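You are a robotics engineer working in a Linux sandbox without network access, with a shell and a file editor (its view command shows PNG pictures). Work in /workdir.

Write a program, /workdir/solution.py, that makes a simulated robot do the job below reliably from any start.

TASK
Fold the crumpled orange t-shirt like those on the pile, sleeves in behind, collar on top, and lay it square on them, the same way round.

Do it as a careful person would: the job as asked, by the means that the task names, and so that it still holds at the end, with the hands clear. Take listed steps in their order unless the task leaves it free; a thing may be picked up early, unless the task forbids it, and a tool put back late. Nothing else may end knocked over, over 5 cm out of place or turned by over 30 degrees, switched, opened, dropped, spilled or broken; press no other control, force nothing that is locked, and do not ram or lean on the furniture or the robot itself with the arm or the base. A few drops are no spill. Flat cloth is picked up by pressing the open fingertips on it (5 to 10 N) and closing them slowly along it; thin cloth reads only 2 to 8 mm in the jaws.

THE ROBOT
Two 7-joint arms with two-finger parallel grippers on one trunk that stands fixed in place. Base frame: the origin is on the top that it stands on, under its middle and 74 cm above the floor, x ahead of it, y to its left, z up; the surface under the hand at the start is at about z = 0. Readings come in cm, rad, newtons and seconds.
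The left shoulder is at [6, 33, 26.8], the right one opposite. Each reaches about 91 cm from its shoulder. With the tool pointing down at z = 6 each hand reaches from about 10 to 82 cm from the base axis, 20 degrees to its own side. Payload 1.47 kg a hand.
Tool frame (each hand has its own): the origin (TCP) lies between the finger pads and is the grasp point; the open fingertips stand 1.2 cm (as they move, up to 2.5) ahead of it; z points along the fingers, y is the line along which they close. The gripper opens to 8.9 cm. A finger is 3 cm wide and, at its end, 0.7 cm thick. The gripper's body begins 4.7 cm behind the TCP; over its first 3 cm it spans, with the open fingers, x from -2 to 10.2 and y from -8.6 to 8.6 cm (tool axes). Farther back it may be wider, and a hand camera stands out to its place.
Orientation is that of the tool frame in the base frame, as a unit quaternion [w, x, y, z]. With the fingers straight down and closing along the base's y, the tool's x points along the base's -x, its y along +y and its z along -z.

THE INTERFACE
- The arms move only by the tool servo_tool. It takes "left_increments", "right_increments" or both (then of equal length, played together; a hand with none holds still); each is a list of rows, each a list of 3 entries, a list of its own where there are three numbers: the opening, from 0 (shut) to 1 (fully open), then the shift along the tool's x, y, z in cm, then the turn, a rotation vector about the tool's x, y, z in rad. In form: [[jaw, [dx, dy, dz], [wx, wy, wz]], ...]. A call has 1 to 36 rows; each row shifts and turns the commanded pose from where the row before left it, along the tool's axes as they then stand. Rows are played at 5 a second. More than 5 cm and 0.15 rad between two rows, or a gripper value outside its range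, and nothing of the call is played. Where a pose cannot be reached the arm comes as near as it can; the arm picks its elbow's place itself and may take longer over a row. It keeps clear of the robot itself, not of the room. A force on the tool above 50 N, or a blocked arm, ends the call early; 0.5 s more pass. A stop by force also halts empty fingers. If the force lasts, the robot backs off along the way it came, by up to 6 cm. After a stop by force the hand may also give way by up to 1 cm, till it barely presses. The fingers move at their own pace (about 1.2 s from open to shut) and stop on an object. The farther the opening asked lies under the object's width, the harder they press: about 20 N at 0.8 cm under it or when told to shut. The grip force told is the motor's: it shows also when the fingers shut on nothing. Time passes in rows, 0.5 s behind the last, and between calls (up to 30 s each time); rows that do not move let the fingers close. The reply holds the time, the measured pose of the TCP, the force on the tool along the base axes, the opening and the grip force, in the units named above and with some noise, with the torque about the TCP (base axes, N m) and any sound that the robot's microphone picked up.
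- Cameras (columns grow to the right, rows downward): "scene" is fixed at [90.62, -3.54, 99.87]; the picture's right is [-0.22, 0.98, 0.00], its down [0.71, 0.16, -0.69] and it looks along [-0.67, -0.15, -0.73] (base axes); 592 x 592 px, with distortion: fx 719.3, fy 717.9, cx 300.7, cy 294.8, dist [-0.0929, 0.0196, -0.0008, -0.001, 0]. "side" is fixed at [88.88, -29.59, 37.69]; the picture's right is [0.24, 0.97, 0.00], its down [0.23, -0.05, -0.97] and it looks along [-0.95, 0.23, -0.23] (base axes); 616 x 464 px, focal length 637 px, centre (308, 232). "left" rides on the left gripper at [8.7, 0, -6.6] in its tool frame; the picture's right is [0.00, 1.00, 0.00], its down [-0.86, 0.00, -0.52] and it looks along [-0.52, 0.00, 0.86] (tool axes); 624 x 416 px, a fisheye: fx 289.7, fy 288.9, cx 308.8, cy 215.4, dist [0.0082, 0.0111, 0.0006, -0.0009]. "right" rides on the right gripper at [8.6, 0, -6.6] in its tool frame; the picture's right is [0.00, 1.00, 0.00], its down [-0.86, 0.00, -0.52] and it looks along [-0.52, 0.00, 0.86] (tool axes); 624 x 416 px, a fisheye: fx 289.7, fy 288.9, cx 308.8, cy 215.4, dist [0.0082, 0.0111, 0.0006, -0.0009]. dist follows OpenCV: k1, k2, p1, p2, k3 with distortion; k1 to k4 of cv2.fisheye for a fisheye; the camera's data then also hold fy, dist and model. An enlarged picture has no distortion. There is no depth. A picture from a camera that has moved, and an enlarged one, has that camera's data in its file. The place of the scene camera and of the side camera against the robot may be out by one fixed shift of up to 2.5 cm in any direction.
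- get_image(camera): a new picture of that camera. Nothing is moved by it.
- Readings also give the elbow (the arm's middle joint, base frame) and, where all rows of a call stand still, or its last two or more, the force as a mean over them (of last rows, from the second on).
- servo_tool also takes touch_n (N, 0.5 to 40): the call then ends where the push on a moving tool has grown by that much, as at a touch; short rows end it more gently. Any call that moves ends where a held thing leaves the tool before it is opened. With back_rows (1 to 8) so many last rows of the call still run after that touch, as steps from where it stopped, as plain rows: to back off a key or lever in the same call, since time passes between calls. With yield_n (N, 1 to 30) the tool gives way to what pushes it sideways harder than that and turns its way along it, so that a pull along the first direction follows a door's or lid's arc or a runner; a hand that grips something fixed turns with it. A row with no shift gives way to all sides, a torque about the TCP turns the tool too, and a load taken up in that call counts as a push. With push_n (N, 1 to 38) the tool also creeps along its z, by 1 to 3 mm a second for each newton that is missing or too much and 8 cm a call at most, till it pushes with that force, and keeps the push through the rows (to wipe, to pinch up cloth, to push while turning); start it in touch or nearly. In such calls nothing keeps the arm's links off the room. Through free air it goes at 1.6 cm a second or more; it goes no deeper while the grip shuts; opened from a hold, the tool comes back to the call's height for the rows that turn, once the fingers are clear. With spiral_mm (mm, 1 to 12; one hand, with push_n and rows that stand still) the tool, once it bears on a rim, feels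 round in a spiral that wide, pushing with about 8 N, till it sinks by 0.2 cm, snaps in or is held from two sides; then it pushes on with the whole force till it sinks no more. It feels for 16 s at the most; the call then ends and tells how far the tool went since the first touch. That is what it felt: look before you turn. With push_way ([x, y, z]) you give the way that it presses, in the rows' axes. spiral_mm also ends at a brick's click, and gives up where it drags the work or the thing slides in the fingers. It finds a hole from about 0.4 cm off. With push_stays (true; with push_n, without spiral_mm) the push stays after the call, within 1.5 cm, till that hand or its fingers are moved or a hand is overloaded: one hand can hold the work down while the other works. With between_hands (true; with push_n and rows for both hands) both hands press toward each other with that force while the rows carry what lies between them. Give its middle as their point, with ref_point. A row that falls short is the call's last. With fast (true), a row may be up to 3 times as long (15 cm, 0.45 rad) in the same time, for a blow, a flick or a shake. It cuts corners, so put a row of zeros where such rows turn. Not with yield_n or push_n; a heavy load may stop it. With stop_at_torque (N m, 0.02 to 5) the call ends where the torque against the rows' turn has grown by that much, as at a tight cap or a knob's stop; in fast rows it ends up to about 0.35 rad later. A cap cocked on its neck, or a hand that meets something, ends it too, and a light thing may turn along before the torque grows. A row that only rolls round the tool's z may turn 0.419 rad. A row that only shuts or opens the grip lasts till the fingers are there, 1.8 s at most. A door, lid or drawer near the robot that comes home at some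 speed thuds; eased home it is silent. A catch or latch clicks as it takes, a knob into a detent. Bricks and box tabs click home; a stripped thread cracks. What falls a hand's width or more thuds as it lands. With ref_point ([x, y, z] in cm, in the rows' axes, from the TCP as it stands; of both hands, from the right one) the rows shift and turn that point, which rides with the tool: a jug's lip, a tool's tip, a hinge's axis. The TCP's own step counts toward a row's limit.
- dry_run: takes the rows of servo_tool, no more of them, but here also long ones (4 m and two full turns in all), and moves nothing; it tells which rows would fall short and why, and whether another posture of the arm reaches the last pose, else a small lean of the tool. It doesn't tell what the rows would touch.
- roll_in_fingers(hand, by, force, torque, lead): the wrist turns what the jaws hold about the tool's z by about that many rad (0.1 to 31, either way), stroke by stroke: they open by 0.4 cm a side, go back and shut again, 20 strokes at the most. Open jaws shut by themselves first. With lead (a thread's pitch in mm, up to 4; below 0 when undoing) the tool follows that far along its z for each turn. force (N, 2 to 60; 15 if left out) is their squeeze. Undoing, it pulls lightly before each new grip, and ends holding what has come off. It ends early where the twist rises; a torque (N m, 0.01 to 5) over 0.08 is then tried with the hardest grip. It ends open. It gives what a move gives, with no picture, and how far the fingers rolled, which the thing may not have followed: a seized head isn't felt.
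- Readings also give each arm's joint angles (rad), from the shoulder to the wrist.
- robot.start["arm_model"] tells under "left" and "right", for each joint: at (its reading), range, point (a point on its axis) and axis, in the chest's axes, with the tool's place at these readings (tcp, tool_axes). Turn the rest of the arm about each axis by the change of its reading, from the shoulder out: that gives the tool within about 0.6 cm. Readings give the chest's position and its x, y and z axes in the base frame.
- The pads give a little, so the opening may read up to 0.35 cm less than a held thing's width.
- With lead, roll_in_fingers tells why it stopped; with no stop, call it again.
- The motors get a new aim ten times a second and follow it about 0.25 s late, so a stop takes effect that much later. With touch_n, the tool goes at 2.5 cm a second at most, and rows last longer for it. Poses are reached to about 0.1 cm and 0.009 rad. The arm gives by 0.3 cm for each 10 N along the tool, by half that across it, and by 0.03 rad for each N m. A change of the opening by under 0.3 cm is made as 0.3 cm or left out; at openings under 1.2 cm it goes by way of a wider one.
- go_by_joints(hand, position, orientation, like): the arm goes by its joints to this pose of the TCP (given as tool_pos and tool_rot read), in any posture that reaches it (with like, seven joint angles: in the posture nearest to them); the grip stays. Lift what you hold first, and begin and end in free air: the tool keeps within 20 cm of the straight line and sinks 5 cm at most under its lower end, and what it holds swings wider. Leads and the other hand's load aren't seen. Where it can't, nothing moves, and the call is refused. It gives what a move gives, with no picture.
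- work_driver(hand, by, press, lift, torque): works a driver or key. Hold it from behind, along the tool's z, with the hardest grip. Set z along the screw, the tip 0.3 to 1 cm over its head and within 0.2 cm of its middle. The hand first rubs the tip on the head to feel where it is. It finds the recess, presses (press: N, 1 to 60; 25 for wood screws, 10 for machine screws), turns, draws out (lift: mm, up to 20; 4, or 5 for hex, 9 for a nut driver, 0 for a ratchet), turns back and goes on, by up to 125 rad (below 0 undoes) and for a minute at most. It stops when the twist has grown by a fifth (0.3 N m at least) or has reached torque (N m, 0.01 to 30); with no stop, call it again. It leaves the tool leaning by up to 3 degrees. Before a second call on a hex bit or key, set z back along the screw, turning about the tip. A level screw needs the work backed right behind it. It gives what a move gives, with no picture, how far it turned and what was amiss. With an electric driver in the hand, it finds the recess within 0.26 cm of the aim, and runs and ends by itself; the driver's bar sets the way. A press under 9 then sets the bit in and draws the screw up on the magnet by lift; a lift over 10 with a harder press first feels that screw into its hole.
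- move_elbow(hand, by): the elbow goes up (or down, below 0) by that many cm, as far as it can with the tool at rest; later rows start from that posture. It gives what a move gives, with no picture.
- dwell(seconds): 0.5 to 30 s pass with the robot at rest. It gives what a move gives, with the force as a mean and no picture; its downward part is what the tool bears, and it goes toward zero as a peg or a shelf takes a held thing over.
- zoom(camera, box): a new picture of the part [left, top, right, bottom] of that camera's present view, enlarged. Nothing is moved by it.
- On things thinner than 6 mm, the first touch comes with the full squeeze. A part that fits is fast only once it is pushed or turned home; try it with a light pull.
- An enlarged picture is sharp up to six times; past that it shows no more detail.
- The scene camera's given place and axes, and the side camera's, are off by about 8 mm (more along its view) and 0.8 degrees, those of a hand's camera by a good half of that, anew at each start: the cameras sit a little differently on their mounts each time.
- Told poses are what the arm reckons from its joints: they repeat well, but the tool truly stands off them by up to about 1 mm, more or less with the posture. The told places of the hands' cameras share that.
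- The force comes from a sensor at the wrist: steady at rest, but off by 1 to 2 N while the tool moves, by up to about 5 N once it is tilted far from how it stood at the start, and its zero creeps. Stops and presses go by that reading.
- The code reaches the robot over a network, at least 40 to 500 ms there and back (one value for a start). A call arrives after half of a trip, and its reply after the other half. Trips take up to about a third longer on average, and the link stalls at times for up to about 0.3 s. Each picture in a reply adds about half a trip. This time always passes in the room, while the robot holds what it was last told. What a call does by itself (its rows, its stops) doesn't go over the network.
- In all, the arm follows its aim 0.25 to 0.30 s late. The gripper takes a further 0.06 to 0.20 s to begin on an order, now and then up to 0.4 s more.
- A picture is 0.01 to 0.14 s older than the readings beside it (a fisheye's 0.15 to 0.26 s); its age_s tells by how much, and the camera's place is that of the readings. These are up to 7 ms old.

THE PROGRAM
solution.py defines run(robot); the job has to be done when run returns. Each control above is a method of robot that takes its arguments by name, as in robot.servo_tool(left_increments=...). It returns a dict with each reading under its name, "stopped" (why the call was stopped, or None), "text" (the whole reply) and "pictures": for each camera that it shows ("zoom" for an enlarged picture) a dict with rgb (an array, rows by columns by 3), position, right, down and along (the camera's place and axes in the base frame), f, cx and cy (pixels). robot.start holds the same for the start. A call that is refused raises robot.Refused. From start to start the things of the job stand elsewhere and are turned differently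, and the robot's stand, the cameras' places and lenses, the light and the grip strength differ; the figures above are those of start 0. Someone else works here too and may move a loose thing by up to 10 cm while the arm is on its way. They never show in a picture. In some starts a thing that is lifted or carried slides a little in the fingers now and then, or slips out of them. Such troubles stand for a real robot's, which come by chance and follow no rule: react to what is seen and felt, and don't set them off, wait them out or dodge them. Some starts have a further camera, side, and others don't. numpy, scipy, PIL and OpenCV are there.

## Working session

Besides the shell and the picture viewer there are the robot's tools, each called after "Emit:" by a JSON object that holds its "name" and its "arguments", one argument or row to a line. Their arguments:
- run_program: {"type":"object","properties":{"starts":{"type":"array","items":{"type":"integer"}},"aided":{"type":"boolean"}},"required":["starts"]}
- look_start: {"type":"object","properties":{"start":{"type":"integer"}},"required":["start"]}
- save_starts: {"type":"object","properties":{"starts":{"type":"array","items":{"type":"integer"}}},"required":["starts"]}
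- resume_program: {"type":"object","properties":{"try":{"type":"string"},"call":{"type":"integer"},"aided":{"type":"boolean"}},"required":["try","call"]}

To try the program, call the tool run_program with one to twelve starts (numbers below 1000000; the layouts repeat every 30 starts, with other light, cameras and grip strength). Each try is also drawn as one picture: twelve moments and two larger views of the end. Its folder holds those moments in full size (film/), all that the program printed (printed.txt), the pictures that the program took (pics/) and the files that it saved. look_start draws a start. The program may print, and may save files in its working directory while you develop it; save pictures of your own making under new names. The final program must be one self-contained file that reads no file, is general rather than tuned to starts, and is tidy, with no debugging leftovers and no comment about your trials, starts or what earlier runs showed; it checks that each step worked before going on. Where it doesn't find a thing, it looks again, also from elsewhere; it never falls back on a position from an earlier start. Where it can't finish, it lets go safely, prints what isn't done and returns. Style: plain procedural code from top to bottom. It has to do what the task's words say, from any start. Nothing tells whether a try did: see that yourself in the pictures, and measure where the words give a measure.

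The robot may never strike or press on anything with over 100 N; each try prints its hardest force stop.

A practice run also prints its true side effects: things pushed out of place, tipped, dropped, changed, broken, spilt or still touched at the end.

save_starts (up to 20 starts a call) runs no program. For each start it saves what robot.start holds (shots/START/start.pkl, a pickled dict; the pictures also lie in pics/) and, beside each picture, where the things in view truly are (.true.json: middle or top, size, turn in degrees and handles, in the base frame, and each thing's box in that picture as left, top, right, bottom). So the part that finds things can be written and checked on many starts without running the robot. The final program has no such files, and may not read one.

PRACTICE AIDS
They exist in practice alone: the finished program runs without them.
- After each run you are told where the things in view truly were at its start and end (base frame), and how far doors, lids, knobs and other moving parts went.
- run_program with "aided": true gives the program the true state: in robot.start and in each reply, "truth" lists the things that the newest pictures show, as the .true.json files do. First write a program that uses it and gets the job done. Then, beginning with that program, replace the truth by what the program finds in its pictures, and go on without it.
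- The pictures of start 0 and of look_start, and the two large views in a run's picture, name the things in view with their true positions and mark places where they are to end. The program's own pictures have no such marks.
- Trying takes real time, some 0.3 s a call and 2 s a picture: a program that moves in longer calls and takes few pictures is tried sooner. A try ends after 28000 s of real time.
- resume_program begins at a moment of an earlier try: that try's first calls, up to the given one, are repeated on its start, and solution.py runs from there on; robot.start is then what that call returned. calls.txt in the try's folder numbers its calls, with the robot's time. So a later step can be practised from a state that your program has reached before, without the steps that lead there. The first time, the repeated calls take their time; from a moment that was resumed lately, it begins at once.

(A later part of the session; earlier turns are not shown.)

```bash
cd /workdir; cat dev/p1_motion.py dev/p0_dev.py
```

```text
import numpy as np
import cv2
from scipy import ndimage
from scipy.spatial import cKDTree
from scipy.spatial.transform import Rotation as Rot

# A pose is [x, y, z, yaw, lean x, lean y, jaw] in cm and degrees; x, y and z are those of the shut
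# fingertips. With no lean the fingers point straight down; the lean is the way that the wrist tips
# over. Yaw is not wrapped.
HANDS = ("left", "right")
SIDE = {"left": 1, "right": -1}
FINGERTIPS = np.array([0, 0, 2.45])  # in the tool frame, with the jaws half shut or more
FULL_OPENING = 8.9
FINGERS_DOWN = np.diag([-1.0, 1.0, -1.0])
# Balls that cover an arm which stands straight up: link, place from the shoulder, radius.
ARM_BALLS = np.array([
    (0, 0, 0, -24, 6), (0, 0, 0, -18, 4.8), (0, 0, 0, -12, 4.8), (1, 0, -1, -5, 5), (1, 0, -2, 0, 5),
    (2, 0, 8, 0, 5), (2, 0, 8, 8, 5), (2, 0, 2, 13, 5), (3, 0, 0, 19, 5), (3, 3, -4, 25, 5),
    (3, 5.2, -5, 29.3, 5), (4, 5.2, 5, 29.3, 5), (4, 2, 7, 35, 5), (4, -2.5, 7, 40, 4.5),
    (4, -2.5, 0, 42, 4.8), (5, -2.5, -1, 49, 4.6), (5, -2.5, -5, 56, 4), (5, -2.5, -6.5, 63.6, 4.2),
    (6, -2.5, 1, 63.6, 4.6), (6, -10.1, 0, 62, 4.6), (6, -10.1, 0, 68, 4.4)])
# Balls that cover a gripper, in the tool frame: place, shift along y when fully open, radius.
HAND_BALLS = np.array([
    (0, 0, -14, 0, 4.5), (0, 2.5, -9, 0, 4), (0, -2.5, -9, 0, 4), (-4.5, 0, -9, 0, 2.6), (5, 0, -10, 0, 2),
    (8.7, 0, -7.5, 0, 2.4), (0, 3, -4, 3.8, 1.8), (0, -3, -4, -3.8, 1.8), (0, 0.5, 0, 4.4, 1.5),
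    (0, -0.5, 0, -4.4, 1.5)])
RADII = np.r_[ARM_BALLS[:, 4], HAND_BALLS[:, 4]]
MAST = np.array([(0, 0, 1, 4.8), (1, 0, 9, 4), (-5, 0, 9, 3.5)] + [(-0.1 * z, 0, z, 2.5) for z in range(14, 95, 4)])
ROOM = 3.0  # cm that a route should leave to all obstacles

W = {}  # what is known at present: the robot, its last readings, the room


def learn_arms(start):
    """Works out each arm's joint axes in the posture where all joints read zero."""
    W["arm"] = {}
    for hand in HANDS:
        model = start["arm_model"][hand]
        axes = np.array(model["axis"], float)
        arm = {"axes": axes / np.linalg.norm(axes, axis=1, keepdims=True), "range": np.array(model["range"]),
               "points": np.array(model["point"]) + start["chest position"]}
        turns, shifts = link_frames(arm, -np.array(model["at"])[None])
        turns, shifts = turns[0], shifts[0]
        arm["points"] = np.einsum("kij,kj->ki", turns[:7], arm["points"]) + shifts[:7]
        arm["axes"] = np.einsum("kij,kj->ki", turns[:7], arm["axes"])
        arm["tcp"] = turns[7] @ (np.array(model["tcp"]) + start["chest position"]) + shifts[7]
        arm["tool"] = turns[7] @ np.array(model["tool_axes"]).T
        arm["tips"] = arm["tcp"] + arm["tool"] @ FINGERTIPS
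        W["arm"][hand] = arm


def link_frames(arm, q):
    """The turn and shift of every link for each row of joint angles."""
    turns, shifts = [np.tile(np.eye(3), (len(q), 1, 1))], [np.zeros((len(q), 3))]
    for k in range(7):
        cross = np.cross(np.eye(3), arm["axes"][k])
        angle = q[:, k, None, None]
        turn = np.eye(3) + np.sin(angle) * cross + (1 - np.cos(angle)) * (cross @ cross)
        shifts.append(shifts[-1] + np.einsum("nij,nj->ni", turns[-1], arm["points"][k] - turn @ arm["points"][k]))
        turns.append(turns[-1] @ turn)
    return np.stack(turns, 1), np.stack(shifts, 1)


def orientation(poses):
    poses = np.atleast_2d(poses)
    lean = np.radians(np.c_[-poses[:, 5], poses[:, 4], np.zeros(len(poses))])
    return Rot.from_rotvec(lean) * Rot.from_euler("z", poses[:, 3], degrees=True) * Rot.from_matrix(FINGERS_DOWN)


def tool_turn(hand):
    return Rot.from_quat(np.roll(W["now"][hand + "_tool_rot"], -1))


def joints(hand):
    return np.array(W["now"][hand + "_joint angles"], float)


def foot(hand):
    return W["arm"][hand]["points"][0, :2]


def pose_of(hand):
    """The measured pose, with the yaw counted on as far as the last joint is wound."""
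    turn = tool_turn(hand)
    place = W["now"][hand + "_tool_pos"] + turn.apply(FINGERTIPS)
    up = turn.apply([0, 0, -1])
    lean = up[:2] / max(np.hypot(*up[:2]), 1e-9) * np.degrees(np.arccos(np.clip(up[2], -1, 1)))
    across = Rot.from_rotvec(np.radians([lean[1], -lean[0], 0])).apply(turn.apply([0, 1, 0]))
    yaw = np.degrees(np.arctan2(-across[0], across[1]))
    reach = place[:2] + 27 * up[:2] - foot(hand)
    wound = np.degrees(np.arctan2(reach[1], reach[0]) + SIDE[hand] * joints(hand)[6]) + 180
    return np.r_[place, yaw + 360 * round((wound - yaw) / 360), lean, W["jaw"][hand]]


def follow(hand, q, paths):
    """Joint angles along each path as the servo picks them, and how far it misses each pose."""
    arm, q = W["arm"][hand], np.tile(q, (len(paths), 1))
    aims = orientation(paths.reshape(-1, 7)).as_matrix().reshape(*paths.shape[:2], 3, 3)
    turns, shifts = link_frames(arm, q)
    tips = turns[:, 7] @ arm["tips"] + shifts[:, 7]
    angles, misses = [], []
    for k in range(paths.shape[1]):
        for share in (1 / 3, 1 / 2, 1, 1):
            axes = np.einsum("nkij,kj->nki", turns[:, :7], arm["axes"])
            points = np.einsum("nkij,kj->nki", turns[:, :7], arm["points"]) + shifts[:, :7]
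            twist = Rot.from_matrix(aims[:, k] @ (turns[:, 7] @ arm["tool"]).transpose(0, 2, 1)).as_rotvec()
            error = share * np.c_[(paths[:, k, :3] - tips) / 100, twist]
            jacobian = np.concatenate([np.cross(axes, tips[:, None] - points) / 100, axes], 2)
            gram = jacobian.transpose(0, 2, 1) @ jacobian + 1e-4 * np.eye(6)
            q = q + np.clip(jacobian @ np.linalg.solve(gram, error[..., None]), -0.5, 0.5)[..., 0]
            turns, shifts = link_frames(arm, q)
            tips = turns[:, 7] @ arm["tips"] + shifts[:, 7]
        angles.append(q)
        misses.append(np.linalg.norm(paths[:, k, :3] - tips, axis=1))
    return np.stack(angles, 1), np.stack(misses, 1)


def balls(hand, q, jaw):
    """The centres of the balls that cover arm and gripper, for each row of joint angles."""
    arm = W["arm"][hand]
    turns, shifts = link_frames(arm, q)
    link = np.r_[ARM_BALLS[:, 0], np.full(len(HAND_BALLS), 7)].astype(int)
    local = HAND_BALLS[:, :3] + jaw[:, None, None] * np.outer(HAND_BALLS[:, 3], [0, 1, 0])
    rest = np.concatenate([np.tile(ARM_BALLS[:, 1:4] + arm["points"][0], (len(q), 1, 1)),
                           local @ arm["tool"].T + arm["tcp"]], 1)
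    return np.einsum("nkij,nkj->nki", turns[:, link], rest) + shifts[:, link]


def gaps(a, a_radii, b, b_radii):
    """The least gap between two sets of balls."""
    squares = (a * a).sum(-1)[..., :, None] + (b * b).sum(-1)[..., None, :] - 2 * a @ np.swapaxes(b, -1, -2)
    return (np.sqrt(np.maximum(squares, 0)) - a_radii[:, None] - b_radii).min((-1, -2))


def room_for(hand, paths):
    """The balls at each pose of each path, and the room in cm that is left there to each limit and obstacle."""
    q, miss = follow(hand, joints(hand), paths)
    c = balls(hand, q.reshape(-1, 7), paths[..., 6].ravel()).reshape(*q.shape[:2], -1, 3)
    low, high = W["arm"][hand]["range"].T
    return c, np.stack([
        5 - 5 * miss,
        75 - np.linalg.norm(c[..., 19, :] - W["arm"][hand]["points"][0], axis=-1),
        np.minimum(25 * np.minimum(q - low, high - q).min(-1), 0.3 + 8 * q[..., 5]),
        np.minimum(gaps(c[..., 16:, :], RADII[16:], c[..., :8, :], RADII[:8]) - 1.3,
                   gaps(c[..., 21:, :], RADII[21:], c[..., 8:15, :], RADII[8:15])),
        gaps(c[..., 5:, :], RADII[5:], MAST[:, :3], MAST[:, 3]),
        np.minimum(c[..., 0] - RADII - W["walls"][0], W["walls"][1] - c[..., 0] - RADII + 1).min(-1),
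        2 * (c[..., 5:-2, 2] - RADII[5:-2]).min(-1),
        gaps(c[..., 5:-2, :], RADII[5:-2], W["things"][:, :3], W["things"][:, 3]) + 2], -1)


def spread(hand, routes, counts):
    """Fills in the poses between the corners of each route, from where the hand stands."""
    corners = np.concatenate([np.tile(pose_of(hand), (len(routes), 1, 1)), routes], 1)
    return np.concatenate([a[:, None] + (b - a)[:, None] * (np.arange(1, n + 1) / n)[:, None]
                           for a, b, n in zip(corners.transpose(1, 0, 2), routes.transpose(1, 0, 2), counts)], 1)


def leg_rows(routes, step, turn):
    """How many rows each leg of the routes takes at so many cm and degrees a row."""
    counts = 1
    for hand, options in routes.items():
        legs = np.diff(np.concatenate([np.tile(pose_of(hand), (len(options), 1, 1)), options], 1), axis=1)
        need = np.maximum(np.linalg.norm(legs[..., :3], axis=-1) / step, np.linalg.norm(legs[..., 3:6], axis=-1) / turn)
        counts = np.maximum(counts, np.ceil(need.max(0)).astype(int))
    return counts


def leeway(*spans):
    """Ways in which a route may be bent: one for each entry, of each corner, that has a span."""
    spans = np.array(spans, float)
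    return np.array([np.where(np.arange(spans.size) == k, spans.ravel(), 0).reshape(spans.shape)
                     for k in np.flatnonzero(spans)]).reshape(-1, *spans.shape)


def lack(rooms):
    return np.maximum(ROOM - rooms, 0).reshape(len(rooms), -1)


def bend(routes, ways, counts):
    """Bends both hands' routes, as little as it takes, till they leave room. Gives routes, room and their cost."""
    split = len(ways["left"])
    amounts, best = np.zeros(split + len(ways["right"])), None
    for attempt in range(9):
        bent, c, rooms = {}, {}, {}
        for hand, own in zip(HANDS, (amounts[:split], amounts[split:])):
            nudges = own + 0.05 * np.eye(len(own) + 1, len(own), -1)
            bent[hand] = routes[hand] + np.tensordot(nudges, ways[hand], 1)
            c[hand], rooms[hand] = room_for(hand, spread(hand, bent[hand], counts))
        lefts = np.r_[0:split + 1, np.zeros(len(amounts) - split, int)]
        rights = np.r_[np.zeros(split + 1, int), 1:len(amounts) - split + 1]
        apart = gaps(c["left"][lefts], RADII, c["right"][rights], RADII)[..., None] - 0.5
        both = np.concatenate([rooms["left"][lefts], rooms["right"][rights], apart], -1)
        room = both[0].min()
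        cost = 2 * max(ROOM - room, 0) + 0.1 * amounts @ amounts
        if best is None or cost < best[2]:
            best = {hand: bent[hand][0] for hand in HANDS}, room, cost
            W["explain"] = "it%d bend %.1f " % (attempt, amounts @ amounts) + " ".join("%s%s %.1f@%d" % ("LR="[k // 8], "reach stretch joints self mast walls table things".split()[k % 8] if k < 16 else "", both[0, :, k].min(), np.searchsorted(np.cumsum(counts), both[0, :, k].argmin() + 1)) for k in range(17) if both[0, :, k].min() < 2.2)  #DEV
        if room > ROOM - 0.7 or not len(amounts) or room < -25 + 4 * min(attempt, 5):
            break
        lacks = lack(both)
        slopes = (lacks[1:] - lacks[0]) / 0.05
        step = np.linalg.solve(slopes @ slopes.T + 0.6 * np.eye(len(amounts)), slopes @ lacks[0] + 0.2 * amounts)
        amounts = amounts - step / max(1, np.abs(step).max() / 0.8)
    return best


def choose(options):
    """Picks and bends a route for each hand, out of its list of (route, ways to bend it, cost)."""
    routes = {hand: np.array([option[0] for option in options[hand]], float) for hand in HANDS}
    counts = leg_rows(routes, 7, 30)
    c, costs = {}, {}
    for hand in HANDS:
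        c[hand], rooms = room_for(hand, spread(hand, routes[hand], counts))
        costs[hand] = lack(rooms).max(1) + [option[2] for option in options[hand]]
    crowding = np.array([lack(gaps(each, RADII, c["right"], RADII)).max(1) for each in c["left"]])
    totals, best = np.add.outer(costs["left"], costs["right"]) + 0.7 * crowding, None
    for k in np.argsort(totals, axis=None)[:3]:
        picks = {hand: options[hand][i] for hand, i in zip(HANDS, np.unravel_index(k, totals.shape))}
        picked = {hand: np.array(picks[hand][0], float) for hand in HANDS}
        bent, room, cost = bend(picked, {hand: picks[hand][1] for hand in HANDS},
                                leg_rows({hand: picked[hand][None] for hand in HANDS}, 7, 30))
        cost += sum(picks[hand][2] for hand in HANDS)
        if best is None or cost < best["cost"]:
            best = {"routes": bent, "room": room, "cost": cost}
            best["explain"] = W["explain"]  #DEV
        if best["room"] > ROOM - 1.2:
            break
    return best


def move(routes, step=4.6, turn=8.0, rows=1, **options):
    """Plays the hands' routes together, at least `rows` rows to a leg. False if the robot stopped short.

    Where cloth slips out of a hand, that is noted and the routes are played to their end."""
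    routes = {hand: np.array(route, float).reshape(1, -1, 7) for hand, route in routes.items()}
    counts = np.maximum(leg_rows(routes, step, turn), rows)
    paths = {hand: spread(hand, route, counts)[0] for hand, route in routes.items()}
    longest = 3 if options.get("fast") else 1
    done = 0
    while done < counts.sum():
        parts, increments = {hand: path[done:done + 36] for hand, path in paths.items()}, {}
        for hand, part in parts.items():
            turns = Rot.concatenate([tool_turn(hand), orientation(part)])
            places = np.vstack([pose_of(hand)[:3], part[:, :3]]) - turns.apply(FINGERTIPS)
            shifts = turns[:-1].inv().apply(np.diff(places, axis=0))
            twists = (turns[:-1].inv() * turns[1:]).as_rotvec()
            shifts /= np.maximum(np.linalg.norm(shifts, axis=1, keepdims=True) / (4.99 * longest), 1)
            twists /= np.maximum(np.linalg.norm(twists, axis=1, keepdims=True) / (0.1499 * longest), 1)
            increments[hand + "_increments"] = [[float(np.clip(jaw, 0, 1)), s.tolist(), t.tolist()]
                                                for jaw, s, t in zip(part[:, 6], shifts, twists)]
        W["now"] = W["robot"].servo_tool(**increments, **options)
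        why = W["now"]["stopped"]
        off = sum(np.linalg.norm(part[:, :3] - pose_of(hand)[:3], axis=1) for hand, part in parts.items())
        last = int(np.argmin(off)) if why else len(off) - 1
        W["jaw"].update({hand: float(part[last, 6]) for hand, part in parts.items()})
        note_reply(paths)  #DEV
        if why and "left the tool" in why:
            W["slipped"] = True
        elif why or (off[last] > 2.5 and "push_n" not in options):
            return False
        done += last + 1
    return True


def changed(pose, **parts):
    """A copy of the pose with some of xy, z, yaw, lean and jaw replaced."""
    pose = np.array(pose, float)
    for name, where in (("xy", slice(0, 2)), ("z", 2), ("yaw", 3), ("lean", slice(4, 6)), ("jaw", 6)):
        if name in parts:
            pose[where] = parts[name]
    return pose


def heading(degrees):
    return np.array([np.cos(np.radians(degrees)), np.sin(np.radians(degrees))])


def bearing(vector):
    return np.degrees(np.arctan2(vector[1], vector[0]))


def unit(vector):
    return np.asarray(vector, float) / max(np.linalg.norm(vector), 1e-9)


def normal(vector):
    return np.array([-vector[1], vector[0]])
import time as _time
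_T0 = _time.time()
P = {}
VARIANTS = {}
def snap(name):
    if P.get("snap"):
        ims = [take_picture(hand)["rgb"][60:416, 112:512] for hand in HANDS]
        W["snaps"] = W.get("snaps", 0) + 1
        cv2.imwrite("s%02d_%s.png" % (W["snaps"], name), np.vstack(ims)[:, :, ::-1])
def log(*a):
    with open("log.txt", "a") as f:
        print("[%5.1f %4.0f]" % (W["now"]["time"], _time.time() - _T0), *a, file=f)
def note_reply(paths=None):
    n = W["now"]
    log("   ", *["%s %s g%.2f F%s q%s" % (h[0], np.round(pose_of(h)[:6], 1).tolist(), n[h + "_finger_gap"], n[h + "_ft_force"], np.round(joints(h), 2).tolist()) for h in (paths or HANDS)])
    for l in n["text"].split("\n"):
        if "reach" in l or "stopp" in l or "sound" in l or "heard" in l:
            log("    !!", l[:150])
def truth():
    for t in W.get("truth") or []:
        if t["name"] == "orange t-shirt":
            return {k: t.get(k) for k in ("own_corners", "neck", "top_z", "lies_open", "centre")}
def truth_now():
    if not W["robot"].start.get("truth") or not P.get("peek", 1):
        return ""
    take_picture("scene")
    return truth()
def keep(name, image):
    W["kept"] = W.get("kept", 0) + 1
    cv2.imwrite("v%02d_%s.png" % (W["kept"], name), image[:, :, ::-1] if image.ndim == 3 else image)
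def show(view, near=None):
    im = np.ascontiguousarray((np.clip(view, 0, 1.3) * 190).astype(np.uint8))
    if near is None:
        return im
    r, c = ((near - MAP_FROM) / CELL).astype(int) + 100
    return cv2.resize(np.pad(im, ((100, 100), (100, 100), (0, 0)))[r - 80:r + 80, c - 80:c + 80], (250, 250), interpolation=cv2.INTER_CUBIC)
def dev_look(views, cloth):
    import pickle
    im = show((views[0][0] + views[1][0]) / 2)[100:350, 165:455].copy()
    box = box_of(cloth["mask"]) if cloth else {}
    if cloth:
        cv2.putText(im, "a%d p%d %.1fx%.1f f%.2f" % (cloth["area"], cloth["print"], box["width"], box["length"], box["fill"]), (3, 244), 0, 0.45, (0, 0, 200), 1)
    keep(W["stage"].replace(" ", "_"), im)
    log("LOOK", W["kept"], W["stage"].replace(" ", "_"), "area %d print %d call %d" % (cloth["area"] if cloth else 0, cloth["print"] if cloth else 0, W["robot"].calls), {k: np.round(v, 2).tolist() for k, v in box.items()}, truth())
    pickle.dump(dict({k: v for k, v in W.items() if k not in ("robot", "now", "truth")}, call=W["robot"].calls), open("state%02d.pkl" % W["kept"], "wb"), protocol=2)
def dev_end():
    if P.get("end look", 1):
        views = [top_view(take_picture(hand), 0.5) for hand in HANDS]
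        dev_look(views, find_cloth(views))
class Counting:
    def __init__(s, robot, calls=0):
        s.robot, s.calls, s.start, s.Refused = robot, calls, robot.start, robot.Refused
    def __getattr__(s, name):
        def call(**k):
            r = getattr(s.robot, name)(**k)
            s.calls += 1
            return r
        return call
STATE = None
def dev_resume():
    print(fold_and_stack()); W["slid_out"] and return_pile(); go_look()
def dev_setup(robot):
    import pickle, base64
    globals().update(P.get("globals", {}))
    if STATE:
        W.update(pickle.loads(base64.b64decode(STATE)))
        W.update(robot=Counting(robot, W.get("call", 0)), now=robot.start, kept=0)
        P.update(RESUME)
        if "claim" in P:
            import os
            for k, v in enumerate(P["claim"]):
                try:
                    os.close(os.open("/tmp/claim_%s_%d" % (P["tag"], k), os.O_CREAT | os.O_EXCL)); P.update(v); log("claimed", k, v); break
                except OSError as e:
                    log("claim", k, e)
        globals().update(P.get("globals", {}))
        if "by time" in P:
            P.update(P["by time"][min(P["by time"], key=lambda t: abs(t - robot.start["time"]))])
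            log("P", {k: v for k, v in P.items() if k != "by time"})
        return True
    p = np.array(robot.start["left_tool_pos"] + robot.start["right_tool_pos"])
    W["sid"] = int(np.argmin(np.linalg.norm(np.array(IDS) - p, axis=1)))
    P.update(VARIANTS.get(W["sid"], {}))
    globals().update(P.get("globals", {}))
IDS = [[38.83, 5.23, 32.39, 40.5, -36.6, 28.96], [46.22, 2.26, 30.47, 34.26, -31.12, 35.69], [38.93, 4.39, 30.16, 45.87, -43.17, 28.98], [46.25, -1.87, 35.98, 42.48, -34.94, 30.66], [38.79, -5.26, 29.04, 41.56, -47.56, 34.35], [38.46, -7.33, 33.71, 40.67, -44.2, 28.57], [39.06, -2.67, 35.45, 37.1, -43.67, 30.26], [49.11, 1.58, 31.29, 42.64, -45.25, 32.78], [53.83, -2.22, 26.16, 42.32, -48.48, 32.9], [38.71, -5.88, 31.0, 37.78, -51.77, 35.28], [48.85, 3.41, 26.74, 44.14, -46.5, 28.18], [31.95, -2.87, 36.68, 40.65, -49.55, 29.57], [38.54, -6.91, 34.78, 41.8, -48.52, 27.9], [41.72, 20.03, 31.31, 36.69, -13.68, 36.27], [36.5, 14.16, 36.08, 42.66, -17.89, 27.89], [35.49, 16.52, 33.05, 36.28, -14.76, 32.55], [46.66, 20.85, 26.18, 42.69, -17.97, 27.01], [46.27, -1.86, 35.39, 34.18, -45.37, 34.69], [46.24, -2.01, 32.89, 40.37, -51.8, 31.95], [38.88, -4.73, 29.6, 41.49, -48.83, 29.57], [46.3, -1.92, 28.72, 31.49, -46.46, 28.82], [39.01, 3.44, 31.14, 36.56, -28.33, 35.58], [45.57, -8.14, 25.97, 33.25, -51.33, 36.75], [38.94, 4.31, 32.47, 45.03, -36.76, 27.5], [42.98, 17.11, 29.65, 44.12, -13.74, 27.5], [31.79, -3.89, 36.65, 38.27, -51.37, 35.12], [40.07, 23.19, 33.9, 41.42, -20.65, 31.22], [46.26, 2.81, 35.17, 38.05, -37.48, 30.49], [46.17, 3.2, 26.36, 33.98, -31.4, 35.17], [42.58, 18.07, 30.44, 37.66, -10.65, 36.11]]
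```

```bash
cd /workdir; cat dev/p2_view.py dev/p3_hands.py
```

```text
CELL = 0.25  # cm to a cell of the map of the table; rows run along x, columns along y
MAP_FROM = np.array([-25.0, -80.0])
MAP_SHAPE = (400, 640)
PLACES = MAP_FROM + CELL * np.indices(MAP_SHAPE).transpose(1, 2, 0)
HEM_WIDTH, SLEEVE_SPAN, SHIRT_LENGTH = 33.0, 51.0, 45.2  # of the shirt as it lies flat
FOLDED = (21.3, 23.6)  # about the width and length of a folded shirt
PRINT_MARGINS = (14.5, 10.6, 7.4, 10.6)  # from the middle of its print to the collar, a side, the fold and a side
BODY_ROWS = np.arange(5.0, 20.0, 2)  # distances from the hem at which the body's sides are clear of the sleeves
# The outline of neck and shoulders, across and along the shirt from the middle between the collar's points.
NECK = np.array([(sign * across, along) for sign in (1, -1) for across, along in
                 ((1, -1.3), (3, -1), (5.8, 0), (7.5, -0.9), (9.5, -1.9), (11.5, -2.9), (13.5, -3.9))])


def take_picture(camera):
    reply = W["robot"].get_image(camera=camera)
    W["truth"] = reply.get("truth")  #DEV
    return reply["pictures"][camera]


def top_view(picture, height):
    """A hand camera's picture as a map of the level at that height, and the cells that it shows."""
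    offset = np.dstack([PLACES, np.full(MAP_SHAPE, height)]) - picture["position"]
    x, y, z = offset @ picture["right"], offset @ picture["down"], offset @ picture["along"]
    radius = np.hypot(x, y) + 1e-9
    angle = np.arctan2(radius, z)
    scale = angle * np.polyval(np.r_[picture["dist"][::-1], 1], angle ** 2) / radius
    columns, rows = picture["cx"] + picture["f"] * x * scale, picture["cy"] + picture["fy"] * y * scale
    rgb = np.ascontiguousarray(picture["rgb"])
    view = cv2.remap(rgb, columns.astype(np.float32), rows.astype(np.float32), cv2.INTER_LINEAR)
    seen = (angle < 1.04) & (rows > 1) & (rows < len(rgb) - 2) & (columns > 1) & (columns < rgb.shape[1] - 2)
    view = cv2.GaussianBlur(view.astype(np.float32), (0, 0), 0.7) + 1
    pale = seen & (view[..., 2] > 0.6 * view[..., 0]) & (PLACES[..., 0] < 48)
    bright = view[pale].sum(1) > np.median(view[pale].sum(1))
    return view / np.median(view[pale][bright], axis=0), seen


def orange(view):
    red, green, blue = view.transpose(2, 0, 1)
    return (green < 0.7 * red) & (blue < 0.6 * red) & (red > 0.15)


def depth_in(mask):
    """How far each cell lies inside the mask, in cm; below zero outside."""
    inside, outside = (cv2.distanceTransform(m.astype(np.uint8), cv2.DIST_L2, 0) for m in (mask, ~mask))
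    return CELL * np.where(mask, inside - 0.5, 0.5 - outside)


def value_at(field, places):
    cells = (np.asarray(places, float) - MAP_FROM) / CELL
    return ndimage.map_coordinates(field, np.moveaxis(cells, -1, 0), order=1, mode="nearest")


def blobs(mask, least):
    """The connected parts of a mask that cover at least so many square cm, the largest first."""
    labels, count = ndimage.label(mask)
    areas = np.bincount(labels.ravel(), minlength=count + 1)[1:] * CELL ** 2
    return [labels == k + 1 for k in np.argsort(-areas) if areas[k] >= least]


def box_of(mask, along=None):
    """Middle, direction, width and length of the smallest rectangle round a mask, and how full it is."""
    points = PLACES[mask].astype(np.float32)
    middle, (length, width), angle = cv2.minAreaRect(points)
    way = heading(angle)
    if width > length if along is None else abs(way @ along) < 0.707:
        way, width, length = normal(way), length, width
    if along is not None and way @ along < 0:
        way = -way
    width, length = width + CELL, length + CELL
    return {"middle": np.array(middle), "along": way, "width": width, "length": length,
            "fill": len(points) * CELL ** 2 / (width * length)}


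def beyond_box(box, places):
    """How far places lie outside a rectangle; below zero inside."""
    offset = places - box["middle"]
    return np.maximum(np.abs(offset @ box["along"]) - box["length"] / 2,
                      np.abs(offset @ normal(box["along"])) - box["width"] / 2)


def find_table_end(views):
    """Where the table ends ahead, and whether a board stands there rather than the grey floor lying beyond."""
    x, middle = PLACES[:, 0, 0], np.abs(PLACES[0, :, 1]) < 24
    bare = np.hstack([np.where((view[..., 1:2] < 0.58 * view[..., :1]), 1.0, view)[:, middle] for view, _ in views])
    profile = np.log(np.median(bare, axis=1))
    steps = np.abs(ndimage.gaussian_filter1d(profile, 2, axis=0, order=1)).sum(1) * ((x > 40) & (x < 71))
    end = np.argmax(steps > 0.6 * steps.max())
    end += np.argmax(steps[end:end + 8])
    red, _, blue = np.median(profile[end + 4:end + 16], axis=0)
    return x[end], red - blue > 0.3


def sticks_out(mask, box):
    """How far any part of a folded shirt's silhouette juts out past the rest of its side or of its crease."""
    offsets, excess = PLACES[mask] - box["middle"], []
    for out in (normal(box["along"]), -normal(box["along"]), -box["along"]):
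        rows = np.round(offsets @ normal(out))
        reaches = [(offsets @ out)[rows == row].max() for row in np.unique(rows)]
        excess.append(max(reaches) - np.median(reaches))
    return max(excess)


def find_print(view, seen, near):
    """The rectangle of a whole white print that lies on orange cloth near a place, or None."""
    cloth = orange(view) & seen
    holes = ndimage.binary_fill_holes(cloth) & ~cloth
    for hole in blobs(holes, 60):
        box = box_of(hole)
        if box["fill"] > 0.82 and box["length"] < 14 and np.linalg.norm(box["middle"] - near) < 15:
            return box
    return None


def find_clutter(views):
    """Places round the rims of dark things, such as a basket, that stand on the table near the work."""
    dark = np.all([(view.max(2) < 0.62) & ~ndimage.binary_fill_holes(orange(view)) & seen for view, seen in views], 0)
    dark &= (PLACES[..., 0] > 12) & (PLACES[..., 0] < min(W["end"] - 2, 50)) & (np.abs(PLACES[..., 1]) < 44)
    places = [np.zeros((0, 2))]
    for part in blobs(ndimage.binary_opening(dark, iterations=3), 60):
        low, high = PLACES[part].min(0) + 3, PLACES[part].max(0) - 3
        grid = np.mgrid[low[0]:high[0]:6j, low[1]:high[1]:3j]
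        places.append(grid.reshape(2, -1).T)
    return np.vstack(places)


def pile_has_moved(views):
    """Whether the views show bare table where the rim of the pile should be."""
    rim = np.abs(beyond_box(W["pile"], PLACES) + 1.8) < 0.6
    bare = np.all([~orange(view) | ~seen for view, seen in views], 0) & np.any([seen for _, seen in views], 0)
    return (rim & bare).sum() > 0.25 * rim.sum()


def find_cloth(views, within=42):
    """The shirt's silhouette from two views, with its outline and how much of the print shows; None if it isn't
    on the table, at most so far to the side."""
    fields, weights, holes = [], [], []
    for view, seen in views:
        cloth = orange(view) & seen & (PLACES[..., 0] < W["end"] + (-0.5 if W["board"] else 3))
        cloth = ndimage.binary_opening(cloth & (beyond_box(W["pile"], PLACES) > 0.6), iterations=1)
        holes.append(ndimage.binary_fill_holes(cloth) & ~cloth & (view[..., 2] > 0.55 * view[..., 0]))
        fields.append(np.clip(depth_in(ndimage.binary_fill_holes(cloth)), -4, 4))
        weights.append(np.clip(depth_in(seen), 0.001, 2))
    field = np.average(fields, axis=0, weights=weights)
    parts = blobs((field > 0) & (beyond_box(W["pile"], PLACES) > 0.6), 60)
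    clear = [(part & (beyond_box(W["pile"], PLACES) > 6) & (np.abs(PLACES[..., 1]) < within)).sum() for part in parts]
    if not parts or max(clear) * CELL ** 2 < 40:
        return None
    mask = ndimage.binary_fill_holes(parts[int(np.argmax(clear))])
    contour = max(cv2.findContours(mask.astype(np.uint8), cv2.RETR_EXTERNAL, cv2.CHAIN_APPROX_NONE)[0], key=len)
    outline = ndimage.gaussian_filter1d(MAP_FROM + CELL * contour[:, 0, ::-1], 1.5, axis=0, mode="wrap")
    normals = np.roll(outline, -3, 0) - np.roll(outline, 3, 0)
    normals = np.c_[normals[:, 1], -normals[:, 0]] / (np.linalg.norm(normals, axis=1, keepdims=True) + 1e-9)
    normals *= np.sign(np.sum((outline - outline.mean(0)) * normals))
    known = depth_in(views[0][1] | views[1][1])
    real = (value_at(known, outline) > 0.8) & (outline[:, 0] < W["end"] - 0.8)
    return {"mask": mask, "depth": depth_in(mask), "area": mask.sum() * CELL ** 2, "middle": PLACES[mask].mean(0),
            "outline": (outline + 0.5 * CELL * normals)[real],
            "print": min((hole & mask).sum() for hole in holes) * CELL ** 2}


def find_corners(cloth):
    """The silhouette's jutting corners: place, the way into the cloth, and the share of a disc that cloth fills."""
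    inside = PLACES[cloth["mask"]][::3]
    tree, corners = cKDTree(inside), []
    shares = 3 * CELL ** 2 * tree.query_ball_point(cloth["outline"], 4.5, return_length=True) / (np.pi * 4.5 ** 2)
    for k in np.argsort(shares):
        tip = cloth["outline"][k]
        if shares[k] < 0.43 and all(np.linalg.norm(tip - other[0]) > 5 for other in corners):
            corners.append((tip, unit(inside[tree.query_ball_point(tip, 4.5)].mean(0) - tip), shares[k]))
    return corners


def edge_along(depth, start, way):
    """How far a silhouette reaches from a place inside it along a direction."""
    steps = np.arange(0, 60, 0.1)
    return steps[np.argmax(value_at(depth, start + steps[:, None] * way) < 0)]


def way_into(cloth, a, b):
    """The direction square to the line from a to b in which most of the cloth lies."""
    way = normal(unit(a - b))
    return way if (cloth["middle"] - a) @ way > 0 else -way


def find_hems(cloth, corners):
    """Straight edges between two square corners with straight sides, as (misfit, a, b); the likeliest hem comes first."""
    hems, rows, steps = [], np.arange(3, 16), np.arange(20)
    for k, (a, _, a_share) in enumerate(corners):
        for b, _, b_share in corners[:k]:
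            width, along = np.linalg.norm(a - b), way_into(cloth, a, b)
            if cloth["area"] < 780 or not 24 < width < 38 or max(a_share, b_share) > 0.4:
                continue
            edge = value_at(cloth["depth"], np.linspace(a, b, len(steps)))
            dent = np.abs(edge - np.polyval(np.polyfit(steps, edge, 2), steps))[2:-2].max()
            sides = value_at(cloth["depth"], np.array([a, b]) + rows[:, None, None] * along)
            slopes, offsets = np.polyfit(rows, sides, 1)
            crook = np.abs(sides - np.outer(rows, slopes) - offsets).mean()
            hems.append((0.7 * np.abs(edge).mean() + 0.8 * dent + 4 * crook + 3 * abs(slopes.sum())
                         + abs(slopes[0] - slopes[1]) + abs(width - HEM_WIDTH) / 8, a, b))
    log("  hems", [(round(m, 1), a.round().tolist(), b.round().tolist()) for m, a, b in sorted(hems, key=lambda hem: hem[0])[:2]], "corners", [(t.round().tolist(), round(float(s), 2)) for t, _, s in corners])  #DEV
    return sorted((hem for hem in hems if hem[0] < 3.15), key=lambda hem: hem[0])


def side_edges(cloth, shirt, sign, rows):
    """How far the cloth reaches to one side of the shirt's middle line, at some distances from its hem."""
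    across = sign * normal(shirt["along"])
    return np.array([edge_along(cloth["depth"], shirt["hem"] + row * shirt["along"], across) for row in rows])


def extent(cloth, origin, way):
    return ((PLACES[cloth["mask"]] - origin) @ way).max()


def find_neck(cloth, shirt):
    """Where the outline of neck and shoulders fits best at the far end of the shirt, and its misfit there."""
    frame, fits = np.array([normal(shirt["along"]), shirt["along"]]), []
    places = shirt["hem"] + np.mgrid[-4:4.1:0.25, 38:49:0.25].reshape(2, -1).T @ frame
    for turn in range(-9, 10, 3):
        way = heading(bearing(shirt["along"]) + turn)
        outlines = places[:, None] + NECK @ np.array([normal(way), way])
        misfits = np.minimum(np.abs(value_at(cloth["depth"], outlines)), 1.2).mean(1) + 0.005 * abs(turn)
        fits.append((places[np.argmin(misfits)], misfits.min()))
    return min(fits, key=lambda fit: fit[1])


def measure_flat(cloth, a, b):
    """The middle line and size of a shirt that lies flat with its hem from a to b; None if it doesn't lie so."""
    shirt = {"hem": (a + b) / 2, "along": way_into(cloth, a, b)}
    for _ in range(2):
        left, right = (side_edges(cloth, shirt, sign, BODY_ROWS) for sign in (1, -1))
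        slope, offset = np.polyfit(BODY_ROWS, (left - right) / 2, 1)
        across = normal(shirt["along"])
        shirt = {"hem": shirt["hem"] + offset * across, "along": unit(shirt["along"] + slope * across)}
    neck, misfit = find_neck(cloth, shirt)
    if misfit < 0.42:
        waist = shirt["hem"] + 10 * shirt["along"]
        shirt = {"hem": waist - 10 * unit(neck - waist), "along": unit(neck - waist)}
    length = extent(cloth, shirt["hem"], shirt["along"])
    body = np.array([side_edges(cloth, shirt, sign, BODY_ROWS) for sign in (1, -1)])
    shoulders = [side_edges(cloth, shirt, sign, [length - 7])[0] for sign in (1, -1)]
    sleeves = [extent(cloth, shirt["hem"], sign * normal(shirt["along"])) for sign in (1, -1)]
    overhangs = extent(cloth, 0, (1, 0)) > W["end"] + 0.5
    log("  flat? area %d length %.1f neck %.2f %s sleeves %s shoulders %s body %s" % (cloth["area"], length, misfit, neck.round(1), np.round(sleeves, 1), np.round(shoulders, 1), body.round(1).tolist()))  #DEV
    if (cloth["area"] < 1340 or not 40 < length < 49 or misfit > (0.7 if overhangs else 0.5) or min(shoulders) < 14
            or min(sleeves) < 18.3 or np.median(body.sum(0)) < 32 or np.abs(body - 16.8).max() > 2.4):
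        return None
    return dict(shirt, length=length, half=np.median(body))


def measure_pile(pictures, near):
    """The pile's rectangle, with `along` toward the collar, its top and its print, from two pictures; or None."""
    marks = [find_print(*top_view(picture, 3), near) for picture in pictures]
    if None in marks:
        return None
    rays = [(picture["position"][:2] - mark["middle"]) / (picture["position"][2] - 3)
            for picture, mark in zip(pictures, marks)]
    rise = (marks[0]["middle"] - marks[1]["middle"]) @ (rays[1] - rays[0]) / np.sum((rays[1] - rays[0]) ** 2)
    mark = (marks[0]["middle"] + marks[1]["middle"] + rise * (rays[0] + rays[1])) / 2
    solid = np.all([ndimage.binary_fill_holes(orange(top_view(picture, 0.82 * (3 + rise))[0])) for picture in pictures], 0)
    ways = [heading(bearing(marks[0]["along"]) + turn) for turn in (0, 90, 180, 270)]
    reaches = np.array([edge_along(depth_in(solid), mark, way) for way in ways])
    misfits = [np.minimum(np.abs(np.roll(reaches, -k) - PRINT_MARGINS), 4).sum() for k in range(4)]
    along = ways[int(np.argmin(misfits))]
    rough = {"middle": mark + 4.1 * along, "along": along, "width": FOLDED[0], "length": FOLDED[1]}
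    parts = blobs(solid & (beyond_box(rough, PLACES) < 4), 300)
    if min(misfits) > 9 or not parts:
        return None
    return dict(box_of(parts[0], along), mask=parts[0], top=3 + rise, mark=mark, rough=rough)


LOOK = {"left": np.array([36, 15, 43.5, 0, 16, 0, 1.0]), "right": np.array([36, -15, 43.5, 360, 16, 0, 1.0])}
PARK = {"left": np.array([36, 42, 34, 20, 0, 0, 1.0]), "right": np.array([36, -42, 34, 340, 0, 0, 1.0])}
LOOK_POSTURE = [0.45, -0.1, 0, 1.45, 0.1, 2.0, -2.66]
RELEASE = 0.45  # how far the jaws open to let go of cloth
LEAN_CHANGES = np.mgrid[-50:51:5, -50:51:5].reshape(2, -1).T
# How far the entries of a route's corner may be changed to make room.
FIXED, LEANING, FREE = (0,) * 7, (0, 0, 0, 0, 15, 15, 0), (8, 8, 4, 50, 25, 25, 0)


def upward(leans):
    """The direction from the fingertips to the wrist."""
    angles = np.radians(np.linalg.norm(leans, axis=-1, keepdims=True))
    return np.concatenate([np.radians(leans) * np.sinc(angles / np.pi), np.cos(angles)], -1)


def easy_lean(hand, tips, lean):
    """The lean nearest to the wanted one that keeps the wrist within reach and off foot, mast and board."""
    leans = np.asarray(lean, float) + LEAN_CHANGES
    wrists = tips + 28.5 * upward(leans)
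    reach = wrists - W["arm"][hand]["points"][0]
    strains = [25 - np.hypot(reach[:, 0], reach[:, 1]), np.linalg.norm(reach, axis=1) - 67,
               13 - np.hypot(wrists[:, 0] + 3, wrists[:, 1]), wrists[:, 0] + 10 - W["walls"][1],
               np.linalg.norm(leans, axis=1) - 55]
    return leans[np.argmin(np.linalg.norm(LEAN_CHANGES, axis=1) + 20 * np.maximum(strains, 0).sum(0))]


def raised(pose, by):
    return changed(pose, z=pose[2] + by)


def grip_at(edge, inward, opening, height=0.0, margin=0.5):
    """A pinch across an edge: the outer finger comes down just inside it, the inner one stays put in closing."""
    return {"start": edge + (margin + opening / 2) * inward, "end": edge + (margin + opening) * inward,
            "way": inward, "opening": opening, "height": height, "tilt": np.zeros(2)}


def scoop_at(edge, inward, opening, height, slant, steepest=25):
    """A grip on the edge of a stack of layers: the inner finger comes down on it, the outer one on the table."""
    grip = grip_at(edge, inward, opening, height, -0.6 - abs(slant) / 40)
    grip = swivelled(dict(grip, end=grip["end"] - 0.6 * inward), slant)
    return dict(grip, tilt=-min(10 + 15 * height, steepest) * grip["way"], steepest=steepest)


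def grip_round(place, way, opening):
    """A pinch that closes evenly on a place."""
    return {"start": place, "end": place, "way": way, "opening": opening, "height": 0.3, "tilt": np.zeros(2)}


def swivelled(grip, angle):
    """The same pinch with its closing direction turned."""
    way = heading(bearing(grip["way"]) + angle)
    return dict(grip, way=way, end=grip["start"] + np.linalg.norm(grip["end"] - grip["start"]) * way)


def station_poses(hand, stations, yaw):
    """Poses with shut jaws for stations [x, y, z, turn from the yaw, wanted lean x, lean y]."""
    return [np.r_[s[:3], yaw + s[3], easy_lean(hand, s[:3], s[4:]), 0] for s in np.array(stations, float)]


def grip_routes(hand, grip, stations):
    """Ways to come down on a grip, shut the jaws and take the cloth through the stations."""
    carried, options = np.array(station_poses(hand, stations, 0)), []
    for yaw in (bearing(grip["way"]) - 90) % 180 + np.array([-180, 0, 180, 360]):
        if abs(yaw - bearing(grip["start"] - foot(hand)) - 180) > 200:
            continue
        tilt = np.zeros((2, 4 + len(carried), 7))
        tilt[0, 1:4, 4:6], tilt[1, 4:, 3] = 10 * heading(yaw), carried[:, 3] / 20
        ways = np.concatenate([leeway(FREE, LEANING, FIXED, FIXED, *[LEANING] * len(carried)), tilt])
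        lean = easy_lean(hand, np.r_[grip["start"], 0], grip["tilt"]) @ heading(yaw) * heading(yaw)
        down = np.r_[grip["start"], grip["height"] + 0.8, yaw, lean, grip["opening"] / FULL_OPENING]
        over, shut = raised(down, 9), changed(down, xy=grip["end"], lean=lean + grip["tilt"], jaw=0)
        between = (pose_of(hand) + over) / 2
        for cost, via in ((0, between), (0.1, changed(between, xy=(36, 22 * SIDE[hand]), z=32, yaw=yaw, lean=0))):
            options.append((np.vstack([via, over, down, shut, carried + [0, 0, 0, yaw, 0, 0, 0]]), ways,
                            cost + lean @ lean / 600))
    return options


def aside_routes(hand, count):
    """Ways for a hand that has nothing to do: staying where it is, or going out of the way."""
    return [([pose] * count, leeway(*[FIXED] * count), cost) for pose, cost in ((pose_of(hand), 0), (PARK[hand], 0.1))]


def plan(grips, stations, cost=0.0):
    """The best routes for the hands that have a grip; a hand with none keeps out of the way."""
    count = 4 + len(next(iter(stations.values())))
    chosen = choose({hand: grip_routes(hand, grips[hand], stations[hand]) if hand in grips
                     else aside_routes(hand, count) for hand in HANDS})
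    log("  plan %s room %.1f cost %.1f" % (list(grips), chosen["room"], chosen["cost"] + cost), chosen["explain"], "tilts", [int(np.hypot(*chosen["routes"][h][2, 4:6])) for h in grips])  #DEV
    return dict(chosen, grips=grips, cost=chosen["cost"] + cost)


def best_plan(tries):
    """The cheapest plan that leaves room, out of tries (cost, grips, stations), or None. Missed grips cost extra."""
    best = None
    tries = [(cost + 3 * sum(hand in grips and np.linalg.norm(grips[hand]["start"] - place) < 3
                             for hand, place in W["missed"]), grips, stations) for cost, grips, stations in tries]
    for cost, grips, stations in sorted(tries, key=lambda each: each[0])[:20]:
        if best and best["cost"] < cost + 1.5:
            break
        chosen = plan(grips, stations, cost)
        if chosen["room"] > 0.3 and (best is None or chosen["cost"] < best["cost"]):
            best = chosen
    return best


def plan_on(stations):
    """Routes that take the hands, as they stand, through further stations."""
    chosen = choose({hand: [(station_poses(hand, stations[hand], pose_of(hand)[3]),
                             leeway(*[LEANING] * len(stations[hand])), 0)] for hand in HANDS})
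    log("  plan on %.1f" % chosen["room"], chosen["explain"])  #DEV
    return chosen


def holding(hand):
    return W["jaw"][hand] < 0.05 and W["now"][hand + "_finger_gap"] > 0.13


def come_down(routes, hands):
    """Sets the open fingertips just over the cloth. False if they don't get there."""
    corner = {hand: 1.5 * np.sin(np.radians(np.hypot(*routes[hand][2, 4:6]))) for hand in hands}
    return (move({hand: routes[hand][:2] for hand in HANDS}, step=9, turn=16, fast=True) and
            move({hand: [raised(routes[hand][2], corner[hand] + by) for by in (1.5, 0)] for hand in hands}, step=4))


def closing_poses(hand, route):
    """Poses that close the jaws along the cloth from where they press on it."""
    down = pose_of(hand)
    shares = np.linspace(0, 1 - 1.4 / FULL_OPENING / route[2][6], 4)[1:]
    shift = np.r_[(route[3] - route[2])[:2], 0, 0, 0, 0, -down[6]]
    return [down + share * shift + [0.01 * k, 0, 0, 0, 0, 0, 0] for k, share in enumerate(np.r_[shares, 1, 1, 1], 1)]


def scooping_poses(hand, grip):
    """Poses that keep the inner finger on a stack of layers while the outer one gathers them from the table up."""
    down, poses = pose_of(hand), []
    stack = max(down[2] - 1.5 * np.sin(np.radians(np.hypot(*down[4:6]))) - 0.1, 0)
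    for opening in np.r_[np.linspace(grip["opening"], 1.6, 5), 0, 0, 0]:
        span = max(opening, 1.2)
        tilt = np.arcsin(min(stack / (span + 0.7), np.sin(np.radians(grip["steepest"]))))
        inward = (grip["opening"] - span * np.cos(tilt)) / 2
        poses.append(np.r_[down[:2] + inward * grip["way"], down[2] - span / 2 * np.sin(tilt), down[3],
                           down[4:6] - np.degrees(tilt) * grip["way"], opening / FULL_OPENING])
    return poses


def pinch(chosen):
    """Presses the open fingertips on the cloth and closes them along it. True if all the hands have cloth."""
    routes, hands = chosen["routes"], list(chosen["grips"])
    W["slipped"], stacked = False, chosen["grips"][hands[0]]["tilt"].any()
    if come_down(routes, hands):
        move({hand: pose_of(hand) for hand in hands}, rows=7 if stacked or routes[hands[0]][2, 2] > 3 else 3, push_n=7)
        if stacked:
            move({hand: scooping_poses(hand, chosen["grips"][hand]) for hand in hands})
        else:
            move({hand: closing_poses(hand, routes[hand]) for hand in hands}, push_n=7)
    empty = [(hand, chosen["grips"][hand]["start"]) for hand in hands if not holding(hand)]
    W["missed"] = W["missed"] + empty if empty else []
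    return not empty


def carry(chosen, first=0, last=None, **pace):
    """Takes the cloth through some of the plan's stations, with the leans set anew for the arms' present postures."""
    ahead = {hand: route[4 + first:] for hand, route in chosen["routes"].items()}
    anew = choose({hand: [(route, leeway(*[LEANING if hand in chosen["grips"] else FIXED] * len(route)), 0)]
                   for hand, route in ahead.items()})
    log("  plan carry %.1f" % anew["room"], anew["explain"])  #DEV
    for hand in HANDS:
        ahead[hand][:] = anew["routes"][hand]
    return move({hand: chosen["routes"][hand][4:][first:last] for hand in chosen["grips"]}, **pace)


def let_go(wipes, rise=0.0):
    """Opens the jaws of some hands and lifts them off the cloth, each stroking its edge flat along a vector."""
    options, steps = {}, ((0.2, 0), (0.45, 0), (0.7, 0.1), (0.9, 0.5), (1, 1.8), (1, 4.5), (1, 8))
    for hand in HANDS:
        here = changed(pose_of(hand), jaw=max(W["jaw"][hand], RELEASE))
        route = [here + np.r_[share * np.asarray(wipes.get(hand, (0, 0))), up + min(2 * share, 1) * rise, 0, 0, 0, 0]
                 for share, up in steps]
        ways = np.zeros((4, len(steps), 7))
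        ways[0, :, 0] = ways[1, :, 1] = [0, 0, 0, 0.3, 1, 2, 3]
        ways[2, :, 4] = ways[3, :, 5] = [0, 1, 2, 4, 7, 10, 15]
        options[hand] = [(route, ways, 0)] if hand in wipes else aside_routes(hand, len(steps))[:1]
    chosen = choose(options)
    log("  plan release %.1f" % chosen["room"], chosen["explain"])  #DEV
    move({hand: chosen["routes"][hand] for hand in wipes})


def go_look():
    """Brings both hands to where their cameras overlook the table."""
    for _ in range(3):
        options = {}
        for hand in HANDS:
            here, goal, side = pose_of(hand), LOOK[hand], SIDE[hand]
            middle = (here + goal) / 2
            firsts = [changed((3 * here + goal) / 4, z=max(here[2], 18)), changed(here, xy=(36, 20 * side), z=24, lean=0),
                      changed(here, xy=(30, 52 * side), z=26, lean=0)]
            seconds = [middle, changed(middle, xy=(36, 20 * side), z=32), changed(goal, xy=(36, 35 * side), z=30)]
            options[hand] = [([a, b, goal], leeway(FREE, FREE, FIXED), 0.1 * (i + j))
                             for i, a in enumerate(firsts) for j, b in enumerate(seconds)]
        chosen = choose(options)
        log("  back %.1f" % chosen["room"], chosen["explain"])  #DEV
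        legs = 3 if chosen["room"] > 0 else 1
        if move({hand: chosen["routes"][hand][:legs] for hand in HANDS}, step=9, turn=18, fast=True) and legs == 3:
            break
    for hand in HANDS:
        if abs(joints(hand)[2]) > 0.25 or np.linalg.norm(pose_of(hand) - LOOK[hand]) > 6:
            turn = orientation(LOOK[hand])[0]
            try:
                W["now"] = W["robot"].go_by_joints(
                    hand=hand, position=(LOOK[hand][:3] - turn.apply(FINGERTIPS)).tolist(),
                    orientation=np.roll(turn.as_quat(), 1).tolist(), like=LOOK_POSTURE)
            except W["robot"].Refused:
                pass


def look():
    go_look()
    return [take_picture(hand) for hand in HANDS]


def look_down_on(place):
    """Two pictures from above a place, taken by the nearer hand; None if it can't get there."""
    hand, other = HANDS if place[1] > 0 else HANDS[::-1]
    options = []
    for yaw in range(-60, 421, 30):
        way = heading(yaw)
        a, b = (np.r_[place + 6 * way + k * normal(way), 37, yaw, 16 * way, 1] for k in (6, -6))
        via = changed((pose_of(hand) + a) / 2, xy=(36, 0.8 * place[1]))
        options.append(([via, a, b], leeway(FREE, FIXED, FIXED), abs(yaw - pose_of(hand)[3]) / 200))
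    chosen = choose({hand: options, other: aside_routes(other, 3)})
    log("  pile look %.1f" % chosen["room"], chosen["explain"], chosen["routes"][hand][1].round())  #DEV
    pictures = []
    for legs in (slice(0, 2), slice(2, 3)):
        routes = {each: chosen["routes"][each][legs] for each in HANDS}
        if chosen["room"] < 0 or not move(routes, step=9, turn=18, fast=True):
            return None
        W["now"] = W["robot"].dwell(seconds=0.5)
        pictures.append(take_picture(hand))
    return pictures


def look_at_pile(near):
    """Measures the pile from above; None if none is seen near that place."""
    pictures = look_down_on(near)
    pile = pictures and measure_pile(pictures, near)
    log("pile", pile and {k: np.round(v, 2).tolist() for k, v in pile.items() if k not in ("rough", "mask")})  #DEV
    pictures and keep("pile", show(top_view(pictures[0], pile["top"] if pile else 4)[0], near))  #DEV
    return pile
```

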